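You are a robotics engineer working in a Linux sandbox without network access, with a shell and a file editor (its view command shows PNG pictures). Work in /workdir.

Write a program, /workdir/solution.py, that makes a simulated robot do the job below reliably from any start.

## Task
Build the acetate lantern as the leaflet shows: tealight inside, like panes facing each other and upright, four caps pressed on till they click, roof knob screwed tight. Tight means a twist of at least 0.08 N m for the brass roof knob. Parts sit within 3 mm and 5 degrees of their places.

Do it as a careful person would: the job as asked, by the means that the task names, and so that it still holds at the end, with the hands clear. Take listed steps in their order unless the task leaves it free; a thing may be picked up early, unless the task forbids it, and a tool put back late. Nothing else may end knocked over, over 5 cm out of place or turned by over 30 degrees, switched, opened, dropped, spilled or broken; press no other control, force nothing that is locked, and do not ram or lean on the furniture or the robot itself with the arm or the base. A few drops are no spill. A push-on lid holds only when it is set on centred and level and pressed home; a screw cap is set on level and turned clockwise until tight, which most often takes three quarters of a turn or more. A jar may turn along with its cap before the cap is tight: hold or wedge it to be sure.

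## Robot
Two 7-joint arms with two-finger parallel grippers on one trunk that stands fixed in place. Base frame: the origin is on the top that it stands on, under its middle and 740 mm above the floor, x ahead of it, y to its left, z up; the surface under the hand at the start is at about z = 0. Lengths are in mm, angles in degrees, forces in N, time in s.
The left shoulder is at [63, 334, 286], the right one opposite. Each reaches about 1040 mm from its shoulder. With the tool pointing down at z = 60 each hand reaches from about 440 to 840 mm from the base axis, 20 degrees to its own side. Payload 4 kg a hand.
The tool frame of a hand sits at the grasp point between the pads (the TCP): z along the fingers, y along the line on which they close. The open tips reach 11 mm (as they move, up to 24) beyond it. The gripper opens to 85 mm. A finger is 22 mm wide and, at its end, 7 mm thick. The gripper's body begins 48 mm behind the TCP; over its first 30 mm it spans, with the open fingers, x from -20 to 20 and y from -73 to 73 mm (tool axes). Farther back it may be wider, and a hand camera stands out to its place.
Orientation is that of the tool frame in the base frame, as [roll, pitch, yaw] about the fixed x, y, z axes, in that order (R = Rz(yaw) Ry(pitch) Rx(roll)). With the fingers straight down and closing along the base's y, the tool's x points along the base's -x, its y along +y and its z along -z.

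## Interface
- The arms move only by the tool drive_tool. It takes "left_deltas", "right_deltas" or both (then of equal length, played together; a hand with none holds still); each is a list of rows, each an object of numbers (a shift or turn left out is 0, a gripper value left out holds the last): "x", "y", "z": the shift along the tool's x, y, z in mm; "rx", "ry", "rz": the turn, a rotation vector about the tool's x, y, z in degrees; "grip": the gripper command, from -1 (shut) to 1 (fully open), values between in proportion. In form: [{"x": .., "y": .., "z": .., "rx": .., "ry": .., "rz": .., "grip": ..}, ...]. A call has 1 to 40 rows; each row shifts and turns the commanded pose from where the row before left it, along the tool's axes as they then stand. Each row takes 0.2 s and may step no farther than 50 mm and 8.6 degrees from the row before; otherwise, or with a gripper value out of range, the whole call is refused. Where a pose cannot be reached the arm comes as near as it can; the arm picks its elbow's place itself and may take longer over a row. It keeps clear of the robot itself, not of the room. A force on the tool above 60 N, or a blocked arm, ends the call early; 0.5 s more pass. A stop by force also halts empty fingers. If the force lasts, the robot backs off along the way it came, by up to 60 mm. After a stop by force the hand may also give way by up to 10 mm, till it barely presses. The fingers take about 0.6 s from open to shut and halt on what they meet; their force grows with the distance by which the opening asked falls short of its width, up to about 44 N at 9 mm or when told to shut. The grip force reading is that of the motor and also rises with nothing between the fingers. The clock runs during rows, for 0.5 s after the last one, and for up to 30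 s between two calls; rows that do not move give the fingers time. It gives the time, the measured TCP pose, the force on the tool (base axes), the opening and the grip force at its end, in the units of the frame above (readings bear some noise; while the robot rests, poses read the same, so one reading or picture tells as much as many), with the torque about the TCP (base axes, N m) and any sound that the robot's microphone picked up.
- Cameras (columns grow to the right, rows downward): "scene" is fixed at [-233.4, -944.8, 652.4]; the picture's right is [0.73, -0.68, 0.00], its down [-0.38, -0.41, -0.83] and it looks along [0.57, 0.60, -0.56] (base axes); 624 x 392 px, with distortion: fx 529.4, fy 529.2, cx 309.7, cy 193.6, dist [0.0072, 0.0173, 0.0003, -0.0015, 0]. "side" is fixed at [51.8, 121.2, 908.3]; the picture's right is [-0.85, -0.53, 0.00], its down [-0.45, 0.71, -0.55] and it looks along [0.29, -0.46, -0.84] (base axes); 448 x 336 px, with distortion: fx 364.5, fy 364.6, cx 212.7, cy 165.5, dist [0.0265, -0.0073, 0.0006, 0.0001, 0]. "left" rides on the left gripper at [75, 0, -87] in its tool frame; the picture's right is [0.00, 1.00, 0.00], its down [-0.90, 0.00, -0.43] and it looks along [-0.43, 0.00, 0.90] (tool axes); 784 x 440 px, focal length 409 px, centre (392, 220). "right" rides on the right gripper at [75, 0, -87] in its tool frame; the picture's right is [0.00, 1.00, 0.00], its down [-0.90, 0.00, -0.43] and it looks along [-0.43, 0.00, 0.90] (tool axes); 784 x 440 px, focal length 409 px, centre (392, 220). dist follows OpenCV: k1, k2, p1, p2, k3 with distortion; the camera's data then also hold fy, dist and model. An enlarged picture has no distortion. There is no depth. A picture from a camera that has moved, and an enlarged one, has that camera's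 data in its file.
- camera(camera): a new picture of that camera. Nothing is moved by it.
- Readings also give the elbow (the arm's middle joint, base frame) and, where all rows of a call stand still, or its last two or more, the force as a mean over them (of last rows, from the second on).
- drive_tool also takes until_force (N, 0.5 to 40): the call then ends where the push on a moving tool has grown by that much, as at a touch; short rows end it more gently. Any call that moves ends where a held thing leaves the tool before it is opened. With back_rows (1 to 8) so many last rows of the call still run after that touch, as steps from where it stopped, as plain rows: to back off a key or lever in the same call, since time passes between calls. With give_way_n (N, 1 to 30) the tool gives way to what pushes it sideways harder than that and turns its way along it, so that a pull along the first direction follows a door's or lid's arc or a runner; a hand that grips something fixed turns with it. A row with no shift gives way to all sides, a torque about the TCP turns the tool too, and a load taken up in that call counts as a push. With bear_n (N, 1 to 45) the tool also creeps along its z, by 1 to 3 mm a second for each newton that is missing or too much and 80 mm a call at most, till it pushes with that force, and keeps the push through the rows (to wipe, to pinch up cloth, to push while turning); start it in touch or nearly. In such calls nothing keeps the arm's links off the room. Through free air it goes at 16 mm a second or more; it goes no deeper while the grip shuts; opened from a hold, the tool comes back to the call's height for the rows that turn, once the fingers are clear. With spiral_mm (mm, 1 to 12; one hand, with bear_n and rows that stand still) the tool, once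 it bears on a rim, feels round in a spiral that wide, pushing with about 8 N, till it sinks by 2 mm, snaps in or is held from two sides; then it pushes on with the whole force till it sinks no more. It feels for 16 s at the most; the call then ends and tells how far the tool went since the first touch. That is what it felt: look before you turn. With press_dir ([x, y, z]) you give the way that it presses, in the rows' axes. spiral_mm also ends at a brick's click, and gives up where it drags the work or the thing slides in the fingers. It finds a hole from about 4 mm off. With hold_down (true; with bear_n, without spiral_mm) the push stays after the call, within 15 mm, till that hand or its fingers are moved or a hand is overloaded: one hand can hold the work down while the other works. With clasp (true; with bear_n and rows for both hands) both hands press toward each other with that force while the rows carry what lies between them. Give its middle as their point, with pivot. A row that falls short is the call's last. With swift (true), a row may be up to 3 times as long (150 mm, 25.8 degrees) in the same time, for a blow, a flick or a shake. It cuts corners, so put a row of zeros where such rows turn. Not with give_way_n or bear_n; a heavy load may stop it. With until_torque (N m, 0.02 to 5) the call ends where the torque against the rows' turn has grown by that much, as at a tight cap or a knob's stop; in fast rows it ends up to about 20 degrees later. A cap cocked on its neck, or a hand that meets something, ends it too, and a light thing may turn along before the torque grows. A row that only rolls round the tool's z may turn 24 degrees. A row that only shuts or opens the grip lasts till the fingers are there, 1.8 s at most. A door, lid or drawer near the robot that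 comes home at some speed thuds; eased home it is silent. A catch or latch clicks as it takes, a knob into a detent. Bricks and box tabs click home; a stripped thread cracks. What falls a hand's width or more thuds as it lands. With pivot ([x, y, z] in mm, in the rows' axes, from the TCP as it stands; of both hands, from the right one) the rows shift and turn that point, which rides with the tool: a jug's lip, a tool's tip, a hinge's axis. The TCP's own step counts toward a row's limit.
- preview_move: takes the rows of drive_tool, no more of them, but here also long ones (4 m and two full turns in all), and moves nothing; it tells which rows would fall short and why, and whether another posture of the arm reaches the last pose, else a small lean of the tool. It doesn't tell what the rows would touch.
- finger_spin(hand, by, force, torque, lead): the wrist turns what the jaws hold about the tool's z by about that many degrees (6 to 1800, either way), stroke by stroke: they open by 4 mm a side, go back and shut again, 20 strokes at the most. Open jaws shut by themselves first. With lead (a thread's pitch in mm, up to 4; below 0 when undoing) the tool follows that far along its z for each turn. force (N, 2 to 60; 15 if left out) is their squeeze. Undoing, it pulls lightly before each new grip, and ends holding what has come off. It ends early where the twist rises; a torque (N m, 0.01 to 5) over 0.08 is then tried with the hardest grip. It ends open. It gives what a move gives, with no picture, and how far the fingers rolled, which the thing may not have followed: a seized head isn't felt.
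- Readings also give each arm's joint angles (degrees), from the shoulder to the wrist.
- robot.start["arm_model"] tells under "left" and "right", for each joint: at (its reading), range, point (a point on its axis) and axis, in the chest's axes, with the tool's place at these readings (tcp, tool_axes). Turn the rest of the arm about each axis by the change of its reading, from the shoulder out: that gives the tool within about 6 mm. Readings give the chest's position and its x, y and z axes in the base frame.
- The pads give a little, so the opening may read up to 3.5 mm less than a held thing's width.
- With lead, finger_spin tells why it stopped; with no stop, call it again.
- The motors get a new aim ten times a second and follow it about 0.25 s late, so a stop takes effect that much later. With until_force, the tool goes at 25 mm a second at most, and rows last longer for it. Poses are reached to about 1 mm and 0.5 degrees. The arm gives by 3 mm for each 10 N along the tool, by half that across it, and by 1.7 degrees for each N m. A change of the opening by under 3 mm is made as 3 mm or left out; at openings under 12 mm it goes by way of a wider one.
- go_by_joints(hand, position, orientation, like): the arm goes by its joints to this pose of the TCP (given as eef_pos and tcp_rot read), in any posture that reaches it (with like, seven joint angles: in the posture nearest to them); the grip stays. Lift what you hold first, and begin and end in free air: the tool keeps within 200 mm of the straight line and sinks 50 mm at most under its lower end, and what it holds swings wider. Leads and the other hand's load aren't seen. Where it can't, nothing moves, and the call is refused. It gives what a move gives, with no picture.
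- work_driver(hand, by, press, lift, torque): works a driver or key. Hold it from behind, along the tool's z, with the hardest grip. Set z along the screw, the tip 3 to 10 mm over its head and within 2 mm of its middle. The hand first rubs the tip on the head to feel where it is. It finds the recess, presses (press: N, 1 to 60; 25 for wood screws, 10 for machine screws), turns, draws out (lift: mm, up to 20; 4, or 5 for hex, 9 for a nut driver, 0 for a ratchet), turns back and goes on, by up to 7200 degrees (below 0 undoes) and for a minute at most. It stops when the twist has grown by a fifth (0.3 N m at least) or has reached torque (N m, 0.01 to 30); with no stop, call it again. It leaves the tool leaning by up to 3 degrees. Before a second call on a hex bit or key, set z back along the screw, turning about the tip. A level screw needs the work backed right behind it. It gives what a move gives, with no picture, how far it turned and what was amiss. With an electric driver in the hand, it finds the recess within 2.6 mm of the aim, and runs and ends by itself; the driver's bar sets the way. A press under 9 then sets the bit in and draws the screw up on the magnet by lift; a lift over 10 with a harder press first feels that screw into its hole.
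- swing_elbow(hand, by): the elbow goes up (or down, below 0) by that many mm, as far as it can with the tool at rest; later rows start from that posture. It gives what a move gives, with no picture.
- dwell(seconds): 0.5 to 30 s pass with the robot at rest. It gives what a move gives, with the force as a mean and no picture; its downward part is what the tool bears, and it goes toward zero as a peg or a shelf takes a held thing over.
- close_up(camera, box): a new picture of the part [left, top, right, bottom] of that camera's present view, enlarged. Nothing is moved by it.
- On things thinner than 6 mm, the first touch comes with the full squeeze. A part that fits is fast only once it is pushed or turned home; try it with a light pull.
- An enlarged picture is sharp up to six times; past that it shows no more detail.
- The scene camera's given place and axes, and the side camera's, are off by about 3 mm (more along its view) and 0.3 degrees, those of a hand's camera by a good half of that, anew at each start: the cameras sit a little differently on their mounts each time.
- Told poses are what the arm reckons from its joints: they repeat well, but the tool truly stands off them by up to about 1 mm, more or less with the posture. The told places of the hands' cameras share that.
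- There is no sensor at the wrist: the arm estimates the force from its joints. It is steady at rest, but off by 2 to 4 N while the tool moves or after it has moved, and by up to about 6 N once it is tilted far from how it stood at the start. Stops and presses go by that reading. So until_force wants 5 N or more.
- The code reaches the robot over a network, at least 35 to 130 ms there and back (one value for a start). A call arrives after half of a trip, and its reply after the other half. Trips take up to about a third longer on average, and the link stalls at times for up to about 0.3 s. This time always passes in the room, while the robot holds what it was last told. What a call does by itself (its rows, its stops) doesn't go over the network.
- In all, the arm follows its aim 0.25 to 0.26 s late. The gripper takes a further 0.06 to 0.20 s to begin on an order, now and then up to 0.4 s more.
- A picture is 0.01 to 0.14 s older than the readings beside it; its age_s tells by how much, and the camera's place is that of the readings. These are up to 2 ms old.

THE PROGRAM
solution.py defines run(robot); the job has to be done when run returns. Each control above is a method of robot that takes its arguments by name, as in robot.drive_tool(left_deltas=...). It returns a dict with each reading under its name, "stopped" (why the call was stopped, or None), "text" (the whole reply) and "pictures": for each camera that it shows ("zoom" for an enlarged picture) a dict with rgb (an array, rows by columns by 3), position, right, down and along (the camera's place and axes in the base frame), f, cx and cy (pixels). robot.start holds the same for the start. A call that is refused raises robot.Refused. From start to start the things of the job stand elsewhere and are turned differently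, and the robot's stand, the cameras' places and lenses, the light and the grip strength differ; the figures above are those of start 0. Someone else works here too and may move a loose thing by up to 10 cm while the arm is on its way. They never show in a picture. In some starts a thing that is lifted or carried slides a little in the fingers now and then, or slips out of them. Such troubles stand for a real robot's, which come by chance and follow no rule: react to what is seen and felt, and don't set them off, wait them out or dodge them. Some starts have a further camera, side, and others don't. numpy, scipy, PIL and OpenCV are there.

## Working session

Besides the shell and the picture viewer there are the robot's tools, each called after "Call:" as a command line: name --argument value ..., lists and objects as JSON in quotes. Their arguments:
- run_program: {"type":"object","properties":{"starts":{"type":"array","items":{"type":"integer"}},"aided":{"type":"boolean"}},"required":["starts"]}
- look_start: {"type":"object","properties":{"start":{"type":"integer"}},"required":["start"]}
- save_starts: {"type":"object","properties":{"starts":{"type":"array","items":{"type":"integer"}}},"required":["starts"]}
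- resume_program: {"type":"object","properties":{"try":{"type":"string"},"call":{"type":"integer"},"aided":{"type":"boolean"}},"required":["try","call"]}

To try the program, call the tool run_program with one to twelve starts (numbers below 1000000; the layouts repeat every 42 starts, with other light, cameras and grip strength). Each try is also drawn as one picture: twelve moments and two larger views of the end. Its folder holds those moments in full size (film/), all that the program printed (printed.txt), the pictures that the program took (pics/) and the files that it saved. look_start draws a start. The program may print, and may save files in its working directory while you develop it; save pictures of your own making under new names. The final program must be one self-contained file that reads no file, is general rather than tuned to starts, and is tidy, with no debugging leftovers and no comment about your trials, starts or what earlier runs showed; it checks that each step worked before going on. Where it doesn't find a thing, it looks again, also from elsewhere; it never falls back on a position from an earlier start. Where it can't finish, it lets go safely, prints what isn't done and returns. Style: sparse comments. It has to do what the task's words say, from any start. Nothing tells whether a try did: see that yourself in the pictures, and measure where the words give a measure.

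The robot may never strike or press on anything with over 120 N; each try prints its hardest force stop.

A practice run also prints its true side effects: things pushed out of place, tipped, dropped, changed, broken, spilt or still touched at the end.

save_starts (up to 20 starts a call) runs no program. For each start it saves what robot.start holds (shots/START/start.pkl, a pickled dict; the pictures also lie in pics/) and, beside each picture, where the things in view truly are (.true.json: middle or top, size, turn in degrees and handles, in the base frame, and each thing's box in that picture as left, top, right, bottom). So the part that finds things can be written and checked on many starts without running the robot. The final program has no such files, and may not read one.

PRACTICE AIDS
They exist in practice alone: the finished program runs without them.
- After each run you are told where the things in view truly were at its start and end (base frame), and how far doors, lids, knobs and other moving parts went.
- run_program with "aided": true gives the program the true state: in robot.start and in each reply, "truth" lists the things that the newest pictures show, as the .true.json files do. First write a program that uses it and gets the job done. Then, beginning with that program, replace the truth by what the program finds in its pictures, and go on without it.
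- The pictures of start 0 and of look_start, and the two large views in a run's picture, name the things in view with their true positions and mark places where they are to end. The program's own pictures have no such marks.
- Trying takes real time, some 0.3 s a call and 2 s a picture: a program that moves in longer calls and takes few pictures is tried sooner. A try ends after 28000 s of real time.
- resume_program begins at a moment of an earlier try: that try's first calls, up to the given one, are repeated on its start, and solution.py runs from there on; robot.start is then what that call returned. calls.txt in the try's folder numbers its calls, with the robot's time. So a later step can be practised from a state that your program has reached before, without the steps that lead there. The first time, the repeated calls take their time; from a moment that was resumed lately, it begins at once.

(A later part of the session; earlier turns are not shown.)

Call:
run_program --starts '[0,3,4,5,6,7,9,15,16,17,23,30]'

```text
start 0: the program ran to its end; ended at 1168 s after 681 calls; force stops 0; side effects: lan cap1 is still touched; lan frame is still touched; picture: runs/031_start0/film.png
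truly, at the start (base frame, mm): lantern base middle [311.0, -371.0, 17.0], turned -95.0 degrees; lantern post middle [177.0, -250.0, 72.0], turned -91.0 degrees; lantern post middle [223.0, -250.0, 72.0], turned -91.0 degrees; lantern post middle [269.0, -251.0, 72.0], turned -91.0 degrees; lantern post middle [315.0, -251.0, 72.0], turned -91.0 degrees; battery tealight middle [308.0, 1.0, 18.0], turned 151.0 degrees; green lantern pane middle [280.0, -515.0, 55.0], turned -89.0 degrees; green lantern pane middle [184.0, -517.0, 55.0], turned -89.0 degrees; red lantern pane middle [232.0, -516.0, 55.0], turned -89.0 degrees; red lantern pane middle [328.0, -515.0, 55.0], turned -89.0 degrees; lantern top frame middle [467.0, -413.0, 5.0], turned -88.0 degrees; copper lantern roof middle [480.0, -3.0, 31.0], turned -105.0 degrees; gold post cap middle [317.0, -653.0, 9.0], turned -7.0 degrees; gold post cap middle [432.0, -629.0, 9.0], turned -112.0 degrees; gold post cap middle [404.0, -541.0, 9.0], turned 169.0 degrees; gold post cap middle [184.0, -334.0, 9.0], turned -127.0 degrees
truly, at the end (base frame, mm): lantern base middle [311.0, -371.0, 17.0], turned -95.0 degrees; lantern post middle [334.0, -614.0, 345.0], turned -61.0 degrees; lantern post middle [190.0, -312.0, 24.0], turned -74.0 degrees; lantern post middle [216.0, -596.0, 277.0], turned -152.0 degrees; lantern post middle [248.0, -660.0, 346.0], turned -153.0 degrees; battery tealight middle [311.0, -371.0, 44.0], turned 75.0 degrees; green lantern pane middle [292.0, -640.0, 342.0], turned -152.0 degrees; green lantern pane middle [205.0, -365.0, 22.0], turned -89.0 degrees; red lantern pane middle [305.0, -233.0, 23.0], turned 44.0 degrees; red lantern pane middle [234.0, -632.0, 309.0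], turned -64.0 degrees; lantern top frame middle [258.0, -574.0, 351.0], turned -63.0 degrees; copper lantern roof middle [480.0, -3.0, 31.0], turned -105.0 degrees; gold post cap middle [312.0, -575.0, 395.0], turned 14.0 degrees; gold post cap middle [226.0, -620.0, 394.0], turned -162.0 degrees; gold post cap middle [195.0, -558.0, 328.0], turned 136.0 degrees; gold post cap middle [184.0, -334.0, 9.0], turned -127.0 degrees
Trying again: the cap did not stay in its place.
Trying again: the cap is not where it was.
Trying again: the cap is not where it was.
Trying again: the cap is not where it was.
Trying again: the cap is not where it was.
Trying again: the lantern is not where it was.

start 3: the program ran to its end; ended at 1412 s after 744 calls; force stops 0; side effects: none; picture: runs/031_start3/film.png
truly, at the start (base frame, mm): lantern base middle [132.0, 53.0, 17.0], turned 91.0 degrees; lantern post middle [295.0, 147.0, 72.0], turned -95.0 degrees; lantern post middle [341.0, 143.0, 72.0], turned -95.0 degrees; lantern post middle [387.0, 139.0, 72.0], turned -95.0 degrees; lantern post middle [433.0, 135.0, 72.0], turned -95.0 degrees; battery tealight middle [307.0, -34.0, 18.0], turned 76.0 degrees; green lantern pane middle [314.0, -221.0, 55.0], turned -101.0 degrees; green lantern pane middle [220.0, -203.0, 55.0], turned -101.0 degrees; red lantern pane middle [267.0, -212.0, 55.0], turned -101.0 degrees; red lantern pane middle [361.0, -230.0, 55.0], turned -101.0 degrees; lantern top frame middle [450.0, 10.0, 5.0], turned -70.0 degrees; copper lantern roof middle [333.0, 244.0, 31.0], turned -55.0 degrees; gold post cap middle [240.0, -324.0, 9.0], turned 175.0 degrees; gold post cap middle [358.0, -99.0, 9.0], turned -18.0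 degrees; gold post cap middle [141.0, -116.0, 9.0], turned -11.0 degrees; gold post cap middle [482.0, -208.0, 9.0], turned 120.0 degrees
truly, at the end (base frame, mm): lantern base middle [177.0, 54.0, 17.0], turned 91.0 degrees; lantern post middle [129.0, 101.0, 80.0], turned -89.0 degrees; lantern post middle [226.0, 6.0, 80.0], turned 1.0 degrees; lantern post middle [225.0, 102.0, 80.0], turned -89.0 degrees; lantern post middle [130.0, 5.0, 80.0], turned 1.0 degrees; battery tealight middle [177.0, 55.0, 44.0], turned 97.0 degrees; green lantern pane middle [177.0, 102.0, 76.0], turned 180.0 degrees; green lantern pane middle [177.0, 6.0, 76.0], turned 0.0 degrees; red lantern pane middle [225.0, 54.0, 76.0], turned -90.0 degrees; red lantern pane middle [129.0, 54.0, 76.0], turned -90.0 degrees; lantern top frame middle [177.0, 54.0, 133.0], turned 0.0 degrees; copper lantern roof middle [177.0, 54.0, 162.0], turned -1.0 degrees; gold post cap middle [130.0, 5.0, 147.0], turned -44.0 degrees; gold post cap middle [225.0, 102.0, 147.0], turned 30.0 degrees; gold post cap middle [129.0, 101.0, 147.0], turned -168.0 degrees; brass roof knob middle [177.0, 54.0, 196.0], turned -150.0 degrees
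Trying again: the cap slipped out of the right hand.
Trying again: the right arm did not get there: out of reach.
Trying again: the cap is not where it was.
Trying again: the knob did not stay in its place.
Trying again: the knob is not where it was.
Trying again: the knob is not where it was.

start 4: the program ran to its end; ended at 2220 s after 1219 calls; force stops 0; side effects: lan cap1 is still touched; picture: runs/031_start4/film.png
truly, at the start (base frame, mm): lantern base middle [248.0, 4.0, 17.0], turned 164.0 degrees; lantern post middle [241.0, 130.0, 72.0], turned -90.0 degrees; lantern post middle [287.0, 130.0, 72.0], turned -90.0 degrees; lantern post middle [333.0, 130.0, 72.0], turned -90.0 degrees; lantern post middle [379.0, 130.0, 72.0], turned -90.0 degrees; battery tealight middle [429.0, 195.0, 18.0], turned -107.0 degrees; green lantern pane middle [362.0, -214.0, 55.0], turned -89.0 degrees; green lantern pane middle [266.0, -216.0, 55.0], turned -89.0 degrees; red lantern pane middle [314.0, -215.0, 55.0], turned -89.0 degrees; red lantern pane middle [410.0, -213.0, 55.0], turned -89.0 degrees; lantern top frame middle [439.0, 7.0, 5.0], turned -110.0 degrees; copper lantern roof middle [393.0, 304.0, 31.0], turned 133.0 degrees; gold post cap middle [359.0, -115.0, 9.0], turned 178.0 degrees; gold post cap middle [222.0, -358.0, 9.0], turned -129.0 degrees; gold post cap middle [512.0, -332.0, 9.0], turned 58.0 degrees; gold post cap middle [123.0, -36.0, 9.0], turned -39.0 degrees
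truly, at the end (base frame, mm): lantern base middle [249.0, 3.0, 17.0], turned 164.0 degrees; lantern post middle [308.0, 35.0, 80.0], turned -106.0 degrees; lantern post middle [216.0, 62.0, 80.0], turned -16.0 degrees; lantern post middle [189.0, -31.0, 80.0], turned 164.0 degrees; lantern post middle [281.0, -57.0, 80.0], turned 164.0 degrees; battery tealight middle [249.0, 2.0, 44.0], turned -174.0 degrees; green lantern pane middle [202.0, 15.0, 76.0], turned -106.0 degrees; green lantern pane middle [294.0, -11.0, 76.0], turned -106.0 degrees; red lantern pane middle [236.0, -43.0, 76.0], turned -16.0 degrees; red lantern pane middle [263.0, 49.0, 76.0], turned 164.0 degrees; lantern top frame middle [249.0, 3.0, 133.0], turned -106.0 degrees; copper lantern roof middle [393.0, 304.0, 31.0], turned 133.0 degrees; gold post cap middle [359.0, -115.0, 9.0], turned 178.0 degrees; gold post cap middle [225.0, 612.0, 402.0], turned -6.0 degrees; gold post cap middle [512.0, -332.0, 9.0], turned 58.0 degrees; gold post cap middle [123.0, -36.0, 9.0], turned -39.0 degrees
Trying again: the cap does not go in.
Trying again: the cap does not go in.
Trying again: the cap does not go in.
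Trying again: the cap does not go in.
Trying again: the cap does not go in.
Trying again: the cap does not go in.

start 5: the program ran to its end; ended at 1380 s after 702 calls; force stops 0; side effects: none; picture: runs/031_start5/film.png
truly, at the start (base frame, mm): lantern base middle [179.0, -14.0, 17.0], turned -115.0 degrees; lantern post middle [193.0, 137.0, 72.0], turned -91.0 degrees; lantern post middle [239.0, 136.0, 72.0], turned -91.0 degrees; lantern post middle [285.0, 136.0, 72.0], turned -91.0 degrees; lantern post middle [331.0, 135.0, 72.0], turned -91.0 degrees; battery tealight middle [270.0, 201.0, 18.0], turned 67.0 degrees; green lantern pane middle [356.0, -198.0, 55.0], turned -96.0 degrees; green lantern pane middle [261.0, -188.0, 55.0], turned -96.0 degrees; red lantern pane middle [308.0, -193.0, 55.0], turned -96.0 degrees; red lantern pane middle [404.0, -204.0, 55.0], turned -96.0 degrees; lantern top frame middle [377.0, -23.0, 5.0], turned -72.0 degrees; copper lantern roof middle [442.0, 114.0, 31.0], turned -94.0 degrees; gold post cap middle [467.0, -200.0, 9.0], turned -23.0 degrees; gold post cap middle [190.0, -259.0, 9.0], turned -30.0 degrees; gold post cap middle [159.0, -330.0, 9.0], turned 141.0 degrees; gold post cap middle [270.0, -302.0, 9.0], turned 77.0 degrees
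truly, at the end (base frame, mm): lantern base middle [179.0, -14.0, 17.0], turned -115.0 degrees; lantern post middle [115.0, -37.0, 80.0], turned -25.0 degrees; lantern post middle [156.0, 50.0, 80.0], turned -115.0 degrees; lantern post middle [243.0, 9.0, 80.0], turned -25.0 degrees; lantern post middle [202.0, -78.0, 80.0], turned -115.0 degrees; battery tealight middle [179.0, -13.0, 44.0], turned 72.0 degrees; green lantern pane middle [135.0, 7.0, 76.0], turned -116.0 degrees; green lantern pane middle [222.0, -35.0, 76.0], turned -116.0 degrees; red lantern pane middle [158.0, -57.0, 76.0], turned -26.0 degrees; red lantern pane middle [199.0, 30.0, 76.0], turned -25.0 degrees; lantern top frame middle [179.0, -14.0, 133.0], turned -116.0 degrees; copper lantern roof middle [178.0, -14.0, 162.0], turned 153.0 degrees; gold post cap middle [156.0, 50.0, 147.0], turned -2.0 degrees; gold post cap middle [115.0, -37.0, 147.0], turned -23.0 degrees; gold post cap middle [243.0, 9.0, 147.0], turned 11.0 degrees; gold post cap middle [202.0, -78.0, 147.0], turned 82.0 degrees
Trying again: the knob did not stay in its place.
Trying again: the knob is not where it was.
Trying again: the knob is not where it was.
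Trying again: the knob is not where it was.
Trying again: no knob is to be seen.

start 6: the program ran to its end; ended at 683 s after 420 calls; force stops 0; side effects: none; picture: runs/031_start6/film.png
truly, at the start (base frame, mm): lantern base middle [187.0, 68.0, 17.0], turned 76.0 degrees; lantern post middle [294.0, 233.0, 72.0], turned -102.0 degrees; lantern post middle [339.0, 223.0, 72.0], turned -102.0 degrees; lantern post middle [384.0, 213.0, 72.0], turned -102.0 degrees; lantern post middle [429.0, 203.0, 72.0], turned -102.0 degrees; battery tealight middle [462.0, 312.0, 18.0], turned -85.0 degrees; green lantern pane middle [300.0, -106.0, 55.0], turned -83.0 degrees; green lantern pane middle [205.0, -118.0, 55.0], turned -83.0 degrees; red lantern pane middle [253.0, -112.0, 55.0], turned -83.0 degrees; red lantern pane middle [348.0, -100.0, 55.0], turned -83.0 degrees; lantern top frame middle [410.0, 48.0, 5.0], turned -102.0 degrees; copper lantern roof middle [515.0, 399.0, 31.0], turned -150.0 degrees; gold post cap middle [210.0, -218.0, 9.0], turned 99.0 degrees; gold post cap middle [483.0, -133.0, 9.0], turned 47.0 degrees; gold post cap middle [405.0, -168.0, 9.0], turned -179.0 degrees; gold post cap middle [101.0, -52.0, 9.0], turned 20.0 degrees
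truly, at the end (base frame, mm): lantern base middle [187.0, 68.0, 17.0], turned 76.0 degrees; lantern post middle [151.0, 127.0, 80.0], turned -103.0 degrees; lantern post middle [245.0, 104.0, 80.0], turned -14.0 degrees; lantern post middle [129.0, 33.0, 80.0], turned 166.0 degrees; lantern post middle [222.0, 11.0, 80.0], turned 166.0 degrees; battery tealight middle [187.0, 69.0, 44.0], turned -109.0 degrees; green lantern pane middle [140.0, 80.0, 76.0], turned -104.0 degrees; green lantern pane middle [234.0, 58.0, 76.0], turned -104.0 degrees; red lantern pane middle [175.0, 22.0, 76.0], turned -13.0 degrees; red lantern pane middle [198.0, 115.0, 76.0], turned 167.0 degrees; lantern top frame middle [186.0, 69.0, 133.0], turned -104.0 degrees; copper lantern roof middle [515.0, 399.0, 31.0], turned -150.0 degrees; gold post cap middle [210.0, -218.0, 9.0], turned 99.0 degrees; gold post cap middle [483.0, -133.0, 9.0], turned 47.0 degrees; gold post cap middle [405.0, -168.0, 9.0], turned -179.0 degrees; gold post cap middle [101.0, -52.0, 9.0], turned 20.0 degrees
Trying again: no way round the shoulder.
Trying again: no way round the shoulder.
Trying again: no way round the shoulder.
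Trying again: no way round the shoulder.
Trying again: no way round the shoulder.
Trying again: no way round the shoulder.

start 7: the program ran to its end; ended at 1294 s after 848 calls; force stops 0; side effects: lan cap1 is still touched; picture: runs/031_start7/film.png
truly, at the start (base frame, mm): lantern base middle [303.0, -340.0, 17.0], turned -91.0 degrees; lantern post middle [217.0, -206.0, 72.0], turned -83.0 degrees; lantern post middle [263.0, -200.0, 72.0], turned -83.0 degrees; lantern post middle [309.0, -195.0, 72.0], turned -83.0 degrees; lantern post middle [354.0, -189.0, 72.0], turned -83.0 degrees; battery tealight middle [340.0, -98.0, 18.0], turned -23.0 degrees; green lantern pane middle [302.0, -580.0, 55.0], turned -116.0 degrees; green lantern pane middle [216.0, -538.0, 55.0], turned -116.0 degrees; red lantern pane middle [259.0, -559.0, 55.0], turned -116.0 degrees; red lantern pane middle [345.0, -601.0, 55.0], turned -116.0 degrees; lantern top frame middle [455.0, -352.0, 5.0], turned 89.0 degrees; copper lantern roof middle [137.0, -26.0, 31.0], turned -61.0 degrees; gold post cap middle [258.0, -704.0, 9.0], turned 162.0 degrees; gold post cap middle [465.0, -619.0, 9.0], turned -158.0 degrees; gold post cap middle [199.0, -290.0, 9.0], turned 103.0 degrees; gold post cap middle [337.0, -456.0, 9.0], turned 44.0 degrees
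truly, at the end (base frame, mm): lantern base middle [303.0, -340.0, 17.0], turned -91.0 degrees; lantern post middle [260.0, -388.0, 90.0], turned 178.0 degrees; lantern post middle [358.0, -294.0, 81.0], turned 179.0 degrees; lantern post middle [261.0, -291.0, 91.0], turned -90.0 degrees; lantern post middle [355.0, -390.0, 81.0], turned -92.0 degrees; battery tealight middle [304.0, -340.0, 44.0], turned 46.0 degrees; green lantern pane middle [357.0, -343.0, 77.0], turned 89.0 degrees; green lantern pane middle [260.0, -340.0, 87.0], turned -91.0 degrees; red lantern pane middle [309.0, -293.0, 81.0], turned -2.0 degrees; red lantern pane middle [307.0, -389.0, 81.0], turned -2.0 degrees; lantern top frame middle [314.0, -342.0, 138.0], turned 88.0 degrees; copper lantern roof middle [137.0, -26.0, 31.0], turned -61.0 degrees; gold post cap middle [364.0, -294.0, 148.0], turned -129.0 degrees; gold post cap middle [226.0, -616.0, 405.0], turned -143.0 degrees; gold post cap middle [269.0, -291.0, 158.0], turned 135.0 degrees; gold post cap middle [266.0, -388.0, 156.0], turned 16.0 degrees
Trying again: the cap does not go in.
Trying again: the cap does not go in.
Trying again: the lantern is not where it was.
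Trying again: the lantern is not where it was.
Trying again: the lantern is not where it was.
Trying again: the lantern is not where it was.

start 9: the program ran to its end; ended at 995 s after 528 calls; force stops 0; side effects: none; picture: runs/031_start9/film.png
truly, at the start (base frame, mm): lantern base middle [296.0, -5.0, 17.0], turned -92.0 degrees; lantern post middle [229.0, 198.0, 72.0], turned -119.0 degrees; lantern post middle [270.0, 176.0, 72.0], turned -119.0 degrees; lantern post middle [310.0, 154.0, 72.0], turned -119.0 degrees; lantern post middle [350.0, 132.0, 72.0], turned -119.0 degrees; battery tealight middle [156.0, -7.0, 18.0], turned 170.0 degrees; green lantern pane middle [305.0, -149.0, 55.0], turned -92.0 degrees; green lantern pane middle [209.0, -145.0, 55.0], turned -92.0 degrees; red lantern pane middle [257.0, -147.0, 55.0], turned -92.0 degrees; red lantern pane middle [353.0, -151.0, 55.0], turned -92.0 degrees; lantern top frame middle [453.0, -3.0, 5.0], turned -96.0 degrees; copper lantern roof middle [437.0, 320.0, 31.0], turned 40.0 degrees; gold post cap middle [55.0, -204.0, 9.0], turned -11.0 degrees; gold post cap middle [154.0, -182.0, 9.0], turned -101.0 degrees; gold post cap middle [404.0, -173.0, 9.0], turned 121.0 degrees; gold post cap middle [497.0, -237.0, 9.0], turned 86.0 degrees
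truly, at the end (base frame, mm): lantern base middle [296.0, -5.0, 17.0], turned -92.0 degrees; lantern post middle [346.0, 41.0, 80.0], turned -92.0 degrees; lantern post middle [250.0, 45.0, 80.0], turned 178.0 degrees; lantern post middle [342.0, -55.0, 80.0], turned 178.0 degrees; lantern post middle [246.0, -51.0, 80.0], turned 178.0 degrees; battery tealight middle [295.0, -4.0, 44.0], turned 138.0 degrees; green lantern pane middle [248.0, -2.0, 76.0], turned -93.0 degrees; green lantern pane middle [344.0, -7.0, 76.0], turned -93.0 degrees; red lantern pane middle [293.0, -53.0, 76.0], turned -3.0 degrees; red lantern pane middle [299.0, 43.0, 76.0], turned -3.0 degrees; lantern top frame middle [296.0, -5.0, 133.0], turned -94.0 degrees; copper lantern roof middle [296.0, -5.0, 162.0], turned -93.0 degrees; gold post cap middle [346.0, 41.0, 147.0], turned 151.0 degrees; gold post cap middle [342.0, -55.0, 147.0], turned -74.0 degrees; gold post cap middle [246.0, -51.0, 147.0], turned 91.0 degrees; gold post cap middle [250.0, 45.0, 147.0], turned 90.0 degrees

start 15: the program ran to its end; ended at 1290 s after 758 calls; force stops 0; side effects: lan cap1 is still touched; picture: runs/031_start15/film.png
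truly, at the start (base frame, mm): lantern base middle [321.0, -7.0, 17.0], turned -88.0 degrees; lantern post middle [154.0, 137.0, 72.0], turned -101.0 degrees; lantern post middle [199.0, 128.0, 72.0], turned -101.0 degrees; lantern post middle [245.0, 119.0, 72.0], turned -101.0 degrees; lantern post middle [290.0, 111.0, 72.0], turned -101.0 degrees; battery tealight middle [132.0, -30.0, 18.0], turned 155.0 degrees; green lantern pane middle [412.0, -162.0, 55.0], turned -78.0 degrees; green lantern pane middle [318.0, -182.0, 55.0], turned -78.0 degrees; red lantern pane middle [365.0, -172.0, 55.0], turned -78.0 degrees; red lantern pane middle [459.0, -152.0, 55.0], turned -78.0 degrees; lantern top frame middle [470.0, -15.0, 5.0], turned -90.0 degrees; copper lantern roof middle [481.0, 327.0, 31.0], turned -86.0 degrees; gold post cap middle [178.0, -98.0, 9.0], turned 39.0 degrees; gold post cap middle [165.0, -321.0, 9.0], turned 115.0 degrees; gold post cap middle [244.0, -355.0, 9.0], turned -11.0 degrees; gold post cap middle [189.0, -195.0, 9.0], turned 86.0 degrees
truly, at the end (base frame, mm): lantern base middle [321.0, -7.0, 17.0], turned -88.0 degrees; lantern post middle [271.0, 39.0, 80.0], turned -88.0 degrees; lantern post middle [274.0, -57.0, 80.0], turned 2.0 degrees; lantern post middle [374.0, -54.0, 81.0], turned -88.0 degrees; lantern post middle [372.0, 42.0, 81.0], turned -88.0 degrees; battery tealight middle [321.0, -8.0, 44.0], turned 156.0 degrees; green lantern pane middle [320.0, 41.0, 77.0], turned -178.0 degrees; green lantern pane middle [323.0, -55.0, 77.0], turned 2.0 degrees; red lantern pane middle [272.0, -9.0, 77.0], turned -87.0 degrees; red lantern pane middle [373.0, -6.0, 77.0], turned -89.0 degrees; lantern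 top frame middle [330.0, -5.0, 142.0], turned -180.0 degrees; copper lantern roof middle [481.0, 327.0, 31.0], turned -86.0 degrees; gold post cap middle [178.0, -98.0, 9.0], turned 39.0 degrees; gold post cap middle [224.0, 616.0, 404.0], turned 136.0 degrees; gold post cap middle [244.0, -355.0, 9.0], turned -11.0 degrees; gold post cap middle [189.0, -195.0, 9.0], turned 86.0 degrees
Trying again: the cap does not go in.
Trying again: the cap does not go in.
Trying again: the lantern is not where it was.
Trying again: the lantern is not where it was.
Trying again: the lantern is not where it was.
Trying again: the lantern is not where it was.

start 16: the program ran to its end; ended at 2133 s after 1208 calls; force stops 0; side effects: lan cap1 is still touched; picture: runs/031_start16/film.png
truly, at the start (base frame, mm): lantern base middle [296.0, -8.0, 17.0], turned -81.0 degrees; lantern post middle [262.0, 154.0, 72.0], turned -101.0 degrees; lantern post middle [307.0, 146.0, 72.0], turned -101.0 degrees; lantern post middle [352.0, 137.0, 72.0], turned -101.0 degrees; lantern post middle [398.0, 129.0, 72.0], turned -101.0 degrees; battery tealight middle [130.0, -25.0, 18.0], turned 163.0 degrees; green lantern pane middle [384.0, -162.0, 55.0], turned -82.0 degrees; green lantern pane middle [289.0, -176.0, 55.0], turned -82.0 degrees; red lantern pane middle [337.0, -169.0, 55.0], turned -82.0 degrees; red lantern pane middle [432.0, -156.0, 55.0], turned -82.0 degrees; lantern top frame middle [460.0, 5.0, 5.0], turned -87.0 degrees; copper lantern roof middle [144.0, 104.0, 31.0], turned -23.0 degrees; gold post cap middle [177.0, -261.0, 9.0], turned -16.0 degrees; gold post cap middle [374.0, -275.0, 9.0], turned -115.0 degrees; gold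 post cap middle [185.0, -124.0, 9.0], turned 139.0 degrees; gold post cap middle [80.0, -145.0, 9.0], turned 75.0 degrees
truly, at the end (base frame, mm): lantern base middle [296.0, -9.0, 17.0], turned -82.0 degrees; lantern post middle [337.0, 46.0, 80.0], turned -84.0 degrees; lantern post middle [242.0, 32.0, 80.0], turned 8.0 degrees; lantern post middle [350.0, -49.0, 80.0], turned -174.0 degrees; lantern post middle [255.0, -63.0, 80.0], turned -172.0 degrees; battery tealight middle [297.0, -8.0, 44.0], turned -148.0 degrees; green lantern pane middle [289.0, 40.0, 76.0], turned -172.0 degrees; green lantern pane middle [303.0, -56.0, 76.0], turned 8.0 degrees; red lantern pane middle [249.0, -15.0, 76.0], turned -82.0 degrees; red lantern pane middle [344.0, -2.0, 76.0], turned -82.0 degrees; lantern top frame middle [296.0, -9.0, 133.0], turned -172.0 degrees; copper lantern roof middle [144.0, 104.0, 31.0], turned -23.0 degrees; gold post cap middle [177.0, -261.0, 9.0], turned -16.0 degrees; gold post cap middle [228.0, 614.0, 398.0], turned -9.0 degrees; gold post cap middle [185.0, -124.0, 9.0], turned 139.0 degrees; gold post cap middle [80.0, -145.0, 9.0], turned 75.0 degrees
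Trying again: the cap does not go in.
Trying again: the cap does not go in.
Trying again: the cap does not go in.
Trying again: the cap does not go in.
Trying again: the cap does not go in.
Trying again: the cap does not go in.

start 17: the program ran to its end; ended at 523 s after 292 calls; force stops 0; side effects: none; picture: runs/031_start17/film.png
truly, at the start (base frame, mm): lantern base middle [239.0, -400.0, 17.0], turned -151.0 degrees; lantern post middle [217.0, -254.0, 72.0], turned -77.0 degrees; lantern post middle [262.0, -243.0, 72.0], turned -77.0 degrees; lantern post middle [306.0, -232.0, 72.0], turned -77.0 degrees; lantern post middle [351.0, -222.0, 72.0], turned -77.0 degrees; green lantern pane middle [333.0, -584.0, 55.0], turned -73.0 degrees; green lantern pane middle [241.0, -612.0, 55.0], turned -73.0 degrees; red lantern pane middle [287.0, -598.0, 55.0], turned -73.0 degrees; red lantern pane middle [379.0, -570.0, 55.0], turned -73.0 degrees; lantern top frame middle [420.0, -415.0, 5.0], turned -90.0 degrees; copper lantern roof middle [434.0, -187.0, 31.0], turned -1.0 degrees; gold post cap middle [220.0, -759.0, 9.0], turned 53.0 degrees; gold post cap middle [94.0, -520.0, 9.0], turned 29.0 degrees; gold post cap middle [180.0, -701.0, 9.0], turned -162.0 degrees; gold post cap middle [451.0, -744.0, 9.0], turned 56.0 degrees; brass roof knob middle [399.0, -85.0, 15.0], turned 109.0 degrees
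truly, at the end (base frame, mm): lantern base middle [239.0, -400.0, 17.0], turned -151.0 degrees; lantern post middle [258.0, -335.0, 80.0], turned -152.0 degrees; lantern post middle [195.0, -419.0, 66.0], turned -151.0 degrees; lantern post middle [223.0, -470.0, 81.0], turned -151.0 degrees; lantern post middle [305.0, -419.0, 80.0], turned -151.0 degrees; battery tealight middle [240.0, -400.0, 44.0], turned 27.0 degrees; green lantern pane middle [333.0, -584.0, 55.0], turned -73.0 degrees; green lantern pane middle [241.0, -612.0, 55.0], turned -73.0 degrees; red lantern pane middle [287.0, -598.0, 55.0], turned -73.0 degrees; red lantern pane middle [379.0, -570.0, 55.0], turned -73.0 degrees; lantern top frame middle [420.0, -415.0, 5.0], turned -90.0 degrees; copper lantern roof middle [434.0, -187.0, 31.0], turned -1.0 degrees; gold post cap middle [220.0, -759.0, 9.0], turned 53.0 degrees; gold post cap middle [94.0, -520.0, 9.0], turned 29.0 degrees; gold post cap middle [180.0, -701.0, 9.0], turned -162.0 degrees; gold post cap middle [451.0, -744.0, 9.0], turned 56.0 degrees
Trying again: the post slipped out of the right hand.
Trying again: the post is not where it was.
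Trying again: the post is not where it was.
Trying again: the post is out of reach.

start 23: the program ran to its end; ended at 1036 s after 630 calls; force stops 0; side effects: none; picture: runs/031_start23/film.png
truly, at the start (base frame, mm): lantern base middle [262.0, 51.0, 17.0], turned -91.0 degrees; lantern post middle [204.0, 185.0, 72.0], turned -90.0 degrees; lantern post middle [250.0, 185.0, 72.0], turned -90.0 degrees; lantern post middle [296.0, 185.0, 72.0], turned -90.0 degrees; lantern post middle [342.0, 185.0, 72.0], turned -90.0 degrees; battery tealight middle [141.0, 62.0, 18.0], turned 16.0 degrees; green lantern pane middle [344.0, -156.0, 55.0], turned -103.0 degrees; green lantern pane middle [250.0, -135.0, 55.0], turned -103.0 degrees; red lantern pane middle [297.0, -146.0, 55.0], turned -103.0 degrees; red lantern pane middle [390.0, -167.0, 55.0], turned -103.0 degrees; lantern top frame middle [411.0, 52.0, 5.0], turned -91.0 degrees; copper lantern roof middle [294.0, 303.0, 31.0], turned 23.0 degrees; gold post cap middle [175.0, -89.0, 9.0], turned -175.0 degrees; gold post cap middle [121.0, -10.0, 9.0], turned -7.0 degrees; gold post cap middle [78.0, -9.0, 9.0], turned 153.0 degrees; gold post cap middle [331.0, -266.0, 9.0], turned -157.0 degrees
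truly, at the end (base frame, mm): lantern base middle [262.0, 51.0, 17.0], turned -91.0 degrees; lantern post middle [309.0, 2.0, 80.0], turned -2.0 degrees; lantern post middle [215.0, 100.0, 80.0], turned -90.0 degrees; lantern post middle [311.0, 98.0, 80.0], turned -1.0 degrees; lantern post middle [213.0, 3.0, 80.0], turned -2.0 degrees; battery tealight middle [262.0, 51.0, 44.0], turned -16.0 degrees; green lantern pane middle [214.0, 52.0, 76.0], turned -91.0 degrees; green lantern pane middle [310.0, 50.0, 76.0], turned -91.0 degrees; red lantern pane middle [261.0, 2.0, 76.0], turned -1.0 degrees; red lantern pane middle [263.0, 99.0, 76.0], turned 179.0 degrees; lantern top frame middle [261.0, 51.0, 133.0], turned -91.0 degrees; copper lantern roof middle [294.0, 303.0, 31.0], turned 23.0 degrees; gold post cap middle [213.0, 3.0, 147.0], turned -170.0 degrees; gold post cap middle [311.0, 98.0, 147.0], turned 14.0 degrees; gold post cap middle [215.0, 100.0, 147.0], turned 108.0 degrees; gold post cap middle [309.0, 2.0, 147.0], turned -55.0 degrees
Trying again: the cap did not stay in its place.
Trying again: the cap is not where it was.
Trying again: the cap is not where it was.
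Trying again: the cap is not where it was.
Trying again: no cap is to be seen.

start 30: the program ran to its end; ended at 1325 s after 681 calls; force stops 0; side effects: none; picture: runs/031_start30/film.png
truly, at the start (base frame, mm): lantern base middle [253.0, -347.0, 17.0], turned 80.0 degrees; lantern post middle [309.0, -184.0, 72.0], turned -96.0 degrees; lantern post middle [354.0, -190.0, 72.0], turned -96.0 degrees; lantern post middle [400.0, -195.0, 72.0], turned -96.0 degrees; lantern post middle [446.0, -200.0, 72.0], turned -96.0 degrees; battery tealight middle [460.0, -119.0, 18.0], turned 21.0 degrees; green lantern pane middle [342.0, -530.0, 55.0], turned -90.0 degrees; green lantern pane middle [246.0, -530.0, 55.0], turned -90.0 degrees; red lantern pane middle [294.0, -530.0, 55.0], turned -90.0 degrees; red lantern pane middle [390.0, -530.0, 55.0], turned -90.0 degrees; lantern top frame middle [441.0, -330.0, 5.0], turned 113.0 degrees; copper lantern roof middle [312.0, -61.0, 31.0], turned 177.0 degrees; gold post cap middle [451.0, -512.0, 9.0], turned -71.0 degrees; gold post cap middle [343.0, -653.0, 9.0], turned 172.0 degrees; gold post cap middle [550.0, -672.0, 9.0], turned 141.0 degrees; gold post cap middle [182.0, -564.0, 9.0], turned 103.0 degrees
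truly, at the end (base frame, mm): lantern base middle [237.0, -305.0, 17.0], turned 68.0 degrees; lantern post middle [263.0, -368.0, 80.0], turned 157.0 degrees; lantern post middle [211.0, -243.0, 80.0], turned -112.0 degrees; lantern post middle [300.0, -279.0, 80.0], turned 158.0 degrees; lantern post middle [174.0, -331.0, 80.0], turned 157.0 degrees; battery tealight middle [238.0, -306.0, 44.0], turned -11.0 degrees; green lantern pane middle [282.0, -323.0, 76.0], turned 67.0 degrees; green lantern pane middle [193.0, -287.0, 76.0], turned 67.0 degrees; red lantern pane middle [255.0, -261.0, 76.0], turned -22.0 degrees; red lantern pane middle [219.0, -350.0, 76.0], turned -23.0 degrees; lantern top frame middle [237.0, -305.0, 133.0], turned 67.0 degrees; copper lantern roof middle [237.0, -305.0, 162.0], turned 66.0 degrees; gold post cap middle [263.0, -368.0, 147.0], turned -32.0 degrees; gold post cap middle [211.0, -243.0, 147.0], turned -155.0 degrees; gold post cap middle [300.0, -279.0, 148.0], turned -101.0 degrees; gold post cap middle [174.0, -331.0, 147.0], turned 172.0 degrees
Trying again: the fingers missed the base.
Trying again: the lantern is not where it was.
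```

```bash
cd /workdir; grep -h "check" runs/031_*/log.txt | awk '{ $1=""; print}' | grep "cap\|knob\|roof\|frame" | cut -c1-110 | sort | head -70
```

```text
 check cap 0.68 0.95 [-0.02 0.02 0.68] [0.68 0.59 0.15]
 check cap 0.69 0.95 [-0.10 0.91 1.52] [0.69 0.65 0.15]
 check cap 0.70 0.94 [0.09 -0.86 1.21] [0.70 0.65 0.19]
 check cap 0.71 0.92 [0.07 0.92 1.31] [0.71 0.66 0.17]
 check cap 0.73 0.94 [-0.44 -0.18 0.42] [0.73 0.71 0.05]
 check cap 0.74 0.93 [0.75 -0.37 1.55] [0.74 0.73 0.16]
 check cap 0.77 0.88 [-2.29 -0.92 2.58] [0.77 0.74 0.14]
 check cap 0.78 0.89 [-0.07 -0.46 2.10] [0.78 0.72 0.25]
 check cap 0.78 0.91 [-0.17 -0.46 1.14] [0.78 0.58 0.18]
 check cap 0.79 0.93 [-0.73 0.27 1.30] [0.79 0.72 0.11]
 check cap 0.80 0.88 [-0.46 -0.12 1.66] [0.80 0.74 0.19]
 check cap 0.80 0.92 [-0.66 -1.23 0.84] [0.80 0.49 0.19]
 check cap 0.80 0.94 [-1.23 -0.65 0.85] [0.80 0.75 0.06]
 check cap 0.81 0.94 [0.11 0.95 0.62] [0.81 0.31 0.09]
 check cap 0.84 0.93 [0.07 0.04 0.95] [0.84 0.78 0.20]
 check cap 0.85 0.91 [-0.44 -0.46 0.38] [0.85 0.61 0.23]
 check cap 0.85 0.91 [0.42 0.45 1.08] [0.85 0.76 0.08]
 check cap 0.85 0.93 [-0.23 -0.11 0.27] [0.85 0.70 0.25]
 check cap 0.85 0.96 [-2.31 1.42 2.86] [0.85 0.83 0.05]
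 check cap 0.87 0.92 [-1.32 0.15 1.11] [0.87 0.82 0.06]
 check cap 0.88 0.91 [0.27 -0.06 0.66] [0.88 0.78 0.30]
 check cap 0.89 0.93 [0.23 -0.30 -0.04] [0.89 0.84 0.10]
 check cap 0.89 0.94 [-0.02 0.01 -0.97] [0.89 0.68 0.15]
 check cap 0.93 0.93 [0.24 0.23 -0.01] [0.93 0.85 0.04]
 check cap 0.95 0.93 [-0.27 -0.92 -0.11] [0.95 0.90 0.23]
 check cap 0.98 0.95 [-1.16 -1.35 0.63] [0.98 0.77 0.23]
 check knob 0.56 0.89 [-0.03 -0.22 -0.52] [0.56 0.51 0.16]
 check knob 0.57 0.90 [-0.04 -0.19 -0.41] [0.57 0.41 0.16]
 check knob 0.66 0.89 [-0.04 0.29 -0.01] [0.66 0.59 0.18]
 check knob 0.71 0.85 [-0.18 0.11 -0.45] [0.71 0.65 0.16]
 check roof 0.94 0.84 [0.43 -0.10 0.80] [0.94 0.88 0.87]
 check roof 0.94 0.89 [0.29 -0.02 0.78] [0.94 0.90 0.90]
 check roof 0.95 0.91 [-0.82 -0.08 0.78] [0.95 0.90 0.89]
 check roof 0.96 0.93 [-0.34 -0.38 0.38] [0.96 0.91 0.91]
 check top frame 0.87 0.98 [0.34 -0.42 -0.61] [0.87 0.83 0.43]
 check top frame 0.90 0.98 [-0.17 -1.05 -0.15] [0.90 0.84 0.40]
 check top frame 0.92 0.98 [0.50 -0.52 0.11] [0.92 0.89 0.42]
 check top frame 0.92 0.98 [0.70 -0.49 -1.09] [0.92 0.87 0.33]
 check top frame 0.93 0.94 [0.50 0.19 0.00] [0.93 0.88 0.39]
 check top frame 0.93 0.98 [-0.47 -0.68 0.34] [0.93 0.88 0.38]
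 check top frame 0.94 0.95 [0.75 0.93 -0.09] [0.94 0.89 0.36]
 check top frame 0.95 0.93 [0.37 0.06 0.16] [0.95 0.90 0.48]
 check top frame 0.95 0.98 [-0.74 -0.86 0.10] [0.95 0.90 0.45]
 check top frame 0.96 0.93 [0.43 1.10 -0.53] [0.96 0.91 0.42]
 check top frame 0.98 0.98 [0.43 0.05 -0.17] [0.98 0.93 0.41]
```

```bash
cd /workdir; for s in 4 15; do echo "=========== $s"; grep -v cand runs/031_start$s/log.txt | awk '/== top frame/{f=1} f' | cut -c1-200 | grep -v "guide\|near\|lantern base" | head -42; done
```

```text
=========== 4
== top frame left 0 4.10 [0.00 0.00 1.00] t 509.50
pins [-0.48 -0.13 0.38 -0.03 0.07 0.17 0.05 0.06]
  90 take top frame 0.87 0.95 [-0.10 -0.34 -1.01 -0.00 -0.00 -0.04] [1.16]
grip 30.70 err [0.02 0.59 0.15 -0.10 0.00 0.01] [-0.80 0.90 -0.40] t 529.60
pins [-0.52 -0.08 0.37 0.06 0.03 0.10 0.12 -0.05]
lower 28 False [-0.06 0.79 28.52 0.00 0.10 -0.08] [-1.00 0.60 -0.50]
  96 load top frame 0.89 [-0.18 0.11 -1.51 0.10 -0.08 0.04] [0.89 0.83 0.83 0.59 0.61 0.51 0.83 0.84 0.83 0.83 0.83 0.83 0.67 0.79 0.55 0.66 0.65 0.55] t 539.80
sight [0.41 0.45 27.01 0.10 -0.08 -0.04]
lower 22 False [0.63 0.67 22.29 0.20 0.02 -0.04] [-0.90 0.00 -0.90]
lower 14 False [0.96 -0.02 13.91 0.10 -0.08 -0.04] [-0.20 -0.30 0.00]
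lower -6 True [1.10 0.45 -0.19 0.10 0.02 -0.04] [-1.10 0.60 0.50]
  98 load top frame 0.87 [-0.03 0.05 -0.13 0.07 0.07 -0.02] [0.87 0.81 0.81 0.61 0.59 0.58 0.81 0.81 0.82 0.81 0.81 0.81 0.61 0.78 0.78 0.65 0.67 0.61] t 553.80
sight [0.65 0.60 -0.32 0.17 0.09 -0.06]
  103 check top frame 0.87 0.98 [0.34 -0.42 -0.61] [0.87 0.83 0.43]
state 561.90
== cap 3 left -15 8.50 [0.00 0.00 1.00] t 561.90
  104 take cap 0.90 0.90 [-0.59 -0.69 -1.16 0.00 0.00 0.00] [1.17]
grip 16.80 err [0.11 -0.79 0.02 -0.08 0.00 0.29] [-0.40 0.40 0.70] t 582.50
lower 17.40 False [-0.28 -1.02 16.78 0.00 0.10 -0.15] [-1.50 -1.00 -0.10]
  107 load cap 0.86 [-1.16 -0.07 -3.85 0.02 0.00 -0.00] [0.74 0.84 0.86 0.83 0.25] t 594.20
sight [-1.45 -1.10 13.34 0.02 0.10 -0.15]
lower 11.40 False [-0.26 -0.92 11.84 0.02 0.10 0.35] [-1.50 -0.10 -0.30]
lower 3.40 False [-0.12 -0.17 3.14 0.02 0.10 0.35] [-3.10 0.20 0.60]
lower -6 True [-0.70 -0.20 -0.86 -0.08 0.11 0.32] [-2.40 0.60 1.40]
press 26 False [0.07 -1.36 -4.66 -0.66 0.31 -0.13] [-1.70 0.50 2.30]
press 34 False [-1.04 -3.44 -4.66 -0.46 0.11 -0.08] [-3.20 0.10 4.70]
press 40 False [-2.96 -6.90 -4.27 -0.66 0.61 -0.03] [-2.60 2.10 4.10]
MISS left [-2.56 6.72 0.53 -0.84 -0.60 -0.14] [76.30 27.90 9.20 96.00 11.70 59.00 -107.90]
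  109 load cap 0.86 [-0.18 -0.01 3.66 0.01 -0.14 -0.00] [0.85 0.86 0.52 0.16 0.19] t 611.50
sight [-2.76 -6.84 18.00 -0.74 0.46 -0.05]
lower 11.40 False [-1.78 -3.12 10.79 -0.16 0.46 -0.10] [-1.10 0.00 0.70]
MISS left [-1.64 3.05 0.19 -0.18 -0.46 0.05] [76.10 28.50 9.10 96.60 11.60 58.40 -107.80]
lower 3.40 False [-1.09 -2.55 5.90 -0.36 -0.04 -0.05] [-1.00 0.40 4.80]
lower -6 True [-1.04 -2.73 5.80 -0.16 -0.04 -0.10] [-2.80 0.60 0.80]
press 26 False [-1.81 -5.36 -1.40 -0.55 0.16 -0.00] [-2.00 1.50 26.30]
press 34 False [-2.03 -5.65 -1.40 -0.45 0.16 0.02] [-2.90 0.50 1.60]
press 40 False [-4.00 -9.17 -2.10 -0.74 0.56 -0.05] [-5.40 3.00 39.80]
MISS left [-1.83 5.52 -0.79 -0.53 -0.16 -0.14] [76.50 28.30 9.30 96.20 11.80 58.80 -108.10]
  111 load cap 0.29 [-1.72 0.87 0.39 0.01 0.01 0.00] [0.29 0.11 0.09 0.17 0.20] t 629.50
sight [-3.43 -4.74 14.39 -0.44 0.17 0.01]
lower 11.40 False [0.34 -3.42 10.79 -0.44 0.17 0.01] [-2.60 -0.60 0.00]
MISS left [-0.51 3.20 0.50 -0.42 -0.17 -0.12] [76.20 28.40 9.40 96.90 11.90 58.00 -107.90]
=========== 15
== top frame left 0 4.00 [0.00 0.00 1.00] t 494.00
pins [-0.32 0.16 0.27 -0.18 0.10 0.15 -0.09 -0.16]
  92 take top frame 0.95 0.94 [-0.71 -0.14 -0.88 0.00 -0.00 -0.13] [1.23]
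grip 30.70 err [-0.08 0.51 -0.35 0.00 -0.30 0.16] [-0.70 2.40 -0.40] t 513.60
pins [-0.29 0.18 0.26 -0.25 0.07 0.19 -0.08 -0.14]
lower 28 False [0.19 -0.69 27.60 -0.10 0.10 0.16] [1.00 1.70 -0.10]
  98 load top frame 0.91 [0.48 -0.14 -0.38 -0.02 0.04 -0.02] [0.91] t 524.30
sight [0.59 -0.51 27.32 -0.12 0.14 0.13]
lower 22 False [0.19 -0.50 21.72 -0.12 0.14 0.13] [0.70 2.60 0.70]
lower 14 False [0.30 -0.10 14.22 -0.12 0.14 0.13] [0.50 2.20 -1.80]
lower -6 True [0.92 0.21 4.54 -0.02 -0.16 -0.37] [0.30 1.30 1.30]
  100 load top frame 0.84 [-0.55 0.03 0.37 0.30 5.43 -0.17] [0.70 0.63 0.47 0.69 0.70 0.70 0.84 0.58 0.83 0.84 0.84 0.82 0.70 0.84 0.80 0.66 0.67 0.67] t 536.90
sight [0.44 -0.63 5.01 0.28 5.17 -0.54]
  102 load top frame 0.88 [0.01 -0.00 -0.00 0.03 0.06 0.02] [0.88 0.82 0.65 0.70 0.67 0.65 0.82 0.81 0.81 0.83 0.82 0.82 0.68 0.67 0.68 0.64 0.64 0.63] t 540.90
sight [-0.07 -0.42 25.50 0.31 5.23 -0.51]
lower 22 False [0.14 -0.78 21.51 0.21 0.03 -0.02] [-0.40 1.80 -1.80]
lower 14 False [0.13 0.22 13.80 0.21 0.13 -0.02] [0.70 2.40 -0.50]
lower -6 True [0.79 0.70 -0.38 0.21 -0.17 -0.12] [-0.60 1.50 0.30]
  104 load top frame 0.83 [-0.00 -0.00 -0.03 -0.02 0.03 -0.01] [0.83 0.78 0.77 0.63 0.58 0.59 0.77 0.76 0.77 0.78 0.78 0.78 0.77 0.78 0.78 0.58 0.58 0.52] t 554.80
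sight [0.70 0.54 -0.42 0.19 -0.15 -0.13]
  109 check top frame 0.92 0.98 [0.70 -0.49 -1.09] [0.92 0.87 0.33]
state 562.20
== cap 2 left 15 8.70 [0.00 0.00 1.00] t 562.20
  110 take cap 0.88 0.95 [-0.94 -0.80 -1.46 -0.00 0.00 0.00] [1.17]
grip 16.30 err [-0.07 -0.19 0.21 0.00 0.00 0.00] [1.40 1.90 0.10] t 583.00
lower 17.40 False [-0.27 0.59 17.19 0.39 0.10 0.11] [1.40 3.50 0.80]
  113 load cap 0.98 [-1.30 -0.08 -1.20 -0.00 0.02 -0.00] [0.98] t 594.20
sight [-1.20 0.54 16.29 0.38 0.12 0.10]
lower 11.40 False [-0.65 0.72 10.79 0.38 0.12 0.10] [0.30 3.50 1.90]
lower 3.40 True [0.49 0.79 7.39 0.38 0.12 0.10] [0.90 3.60 1.00]
  115 load cap 0.94 [-0.41 -0.01 -1.39 0.00 -0.01 0.00] [0.67 0.94 0.33 0.35 0.33] t 599.50
sight [-1.16 -0.06 14.01 -0.10 0.11 0.03]
lower 11.40 False [0.35 -0.18 11.41 -0.10 0.11 0.03] [0.40 3.70 -1.80]
lower 3.40 True [0.35 -0.18 7.01 -0.10 0.11 0.03] [-0.50 2.50 0.40]
  117 load cap 0.92 [0.02 0.02 -1.39 -0.00 -0.02 0.00] [0.71 0.92 0.28 0.32 0.24] t 604.60
sight [-0.44 -0.07 13.71 -0.10 0.10 0.03]
lower 11.40 False [1.05 -0.29 11.71 -0.10 0.10 0.03] [1.70 3.90 -0.40]
lower 3.40 True [1.54 0.58 7.11 0.38 -0.00 0.10] [0.50 2.60 -0.90]
  119 load cap 0.86 [0.07 -0.01 -1.24 0.00 0.00 0.00] [0.67 0.86 0.16 0.30 0.26] t 609.90
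sight [1.29 0.19 14.36 0.38 -0.00 0.10]
lower 11.40 False [-0.79 0.03 11.26 0.38 -0.00 0.00] [-0.90 2.30 -1.70]
lower 3.40 False [-0.77 -0.13 3.16 -0.10 0.00 0.03] [-0.10 2.60 -0.50]
```

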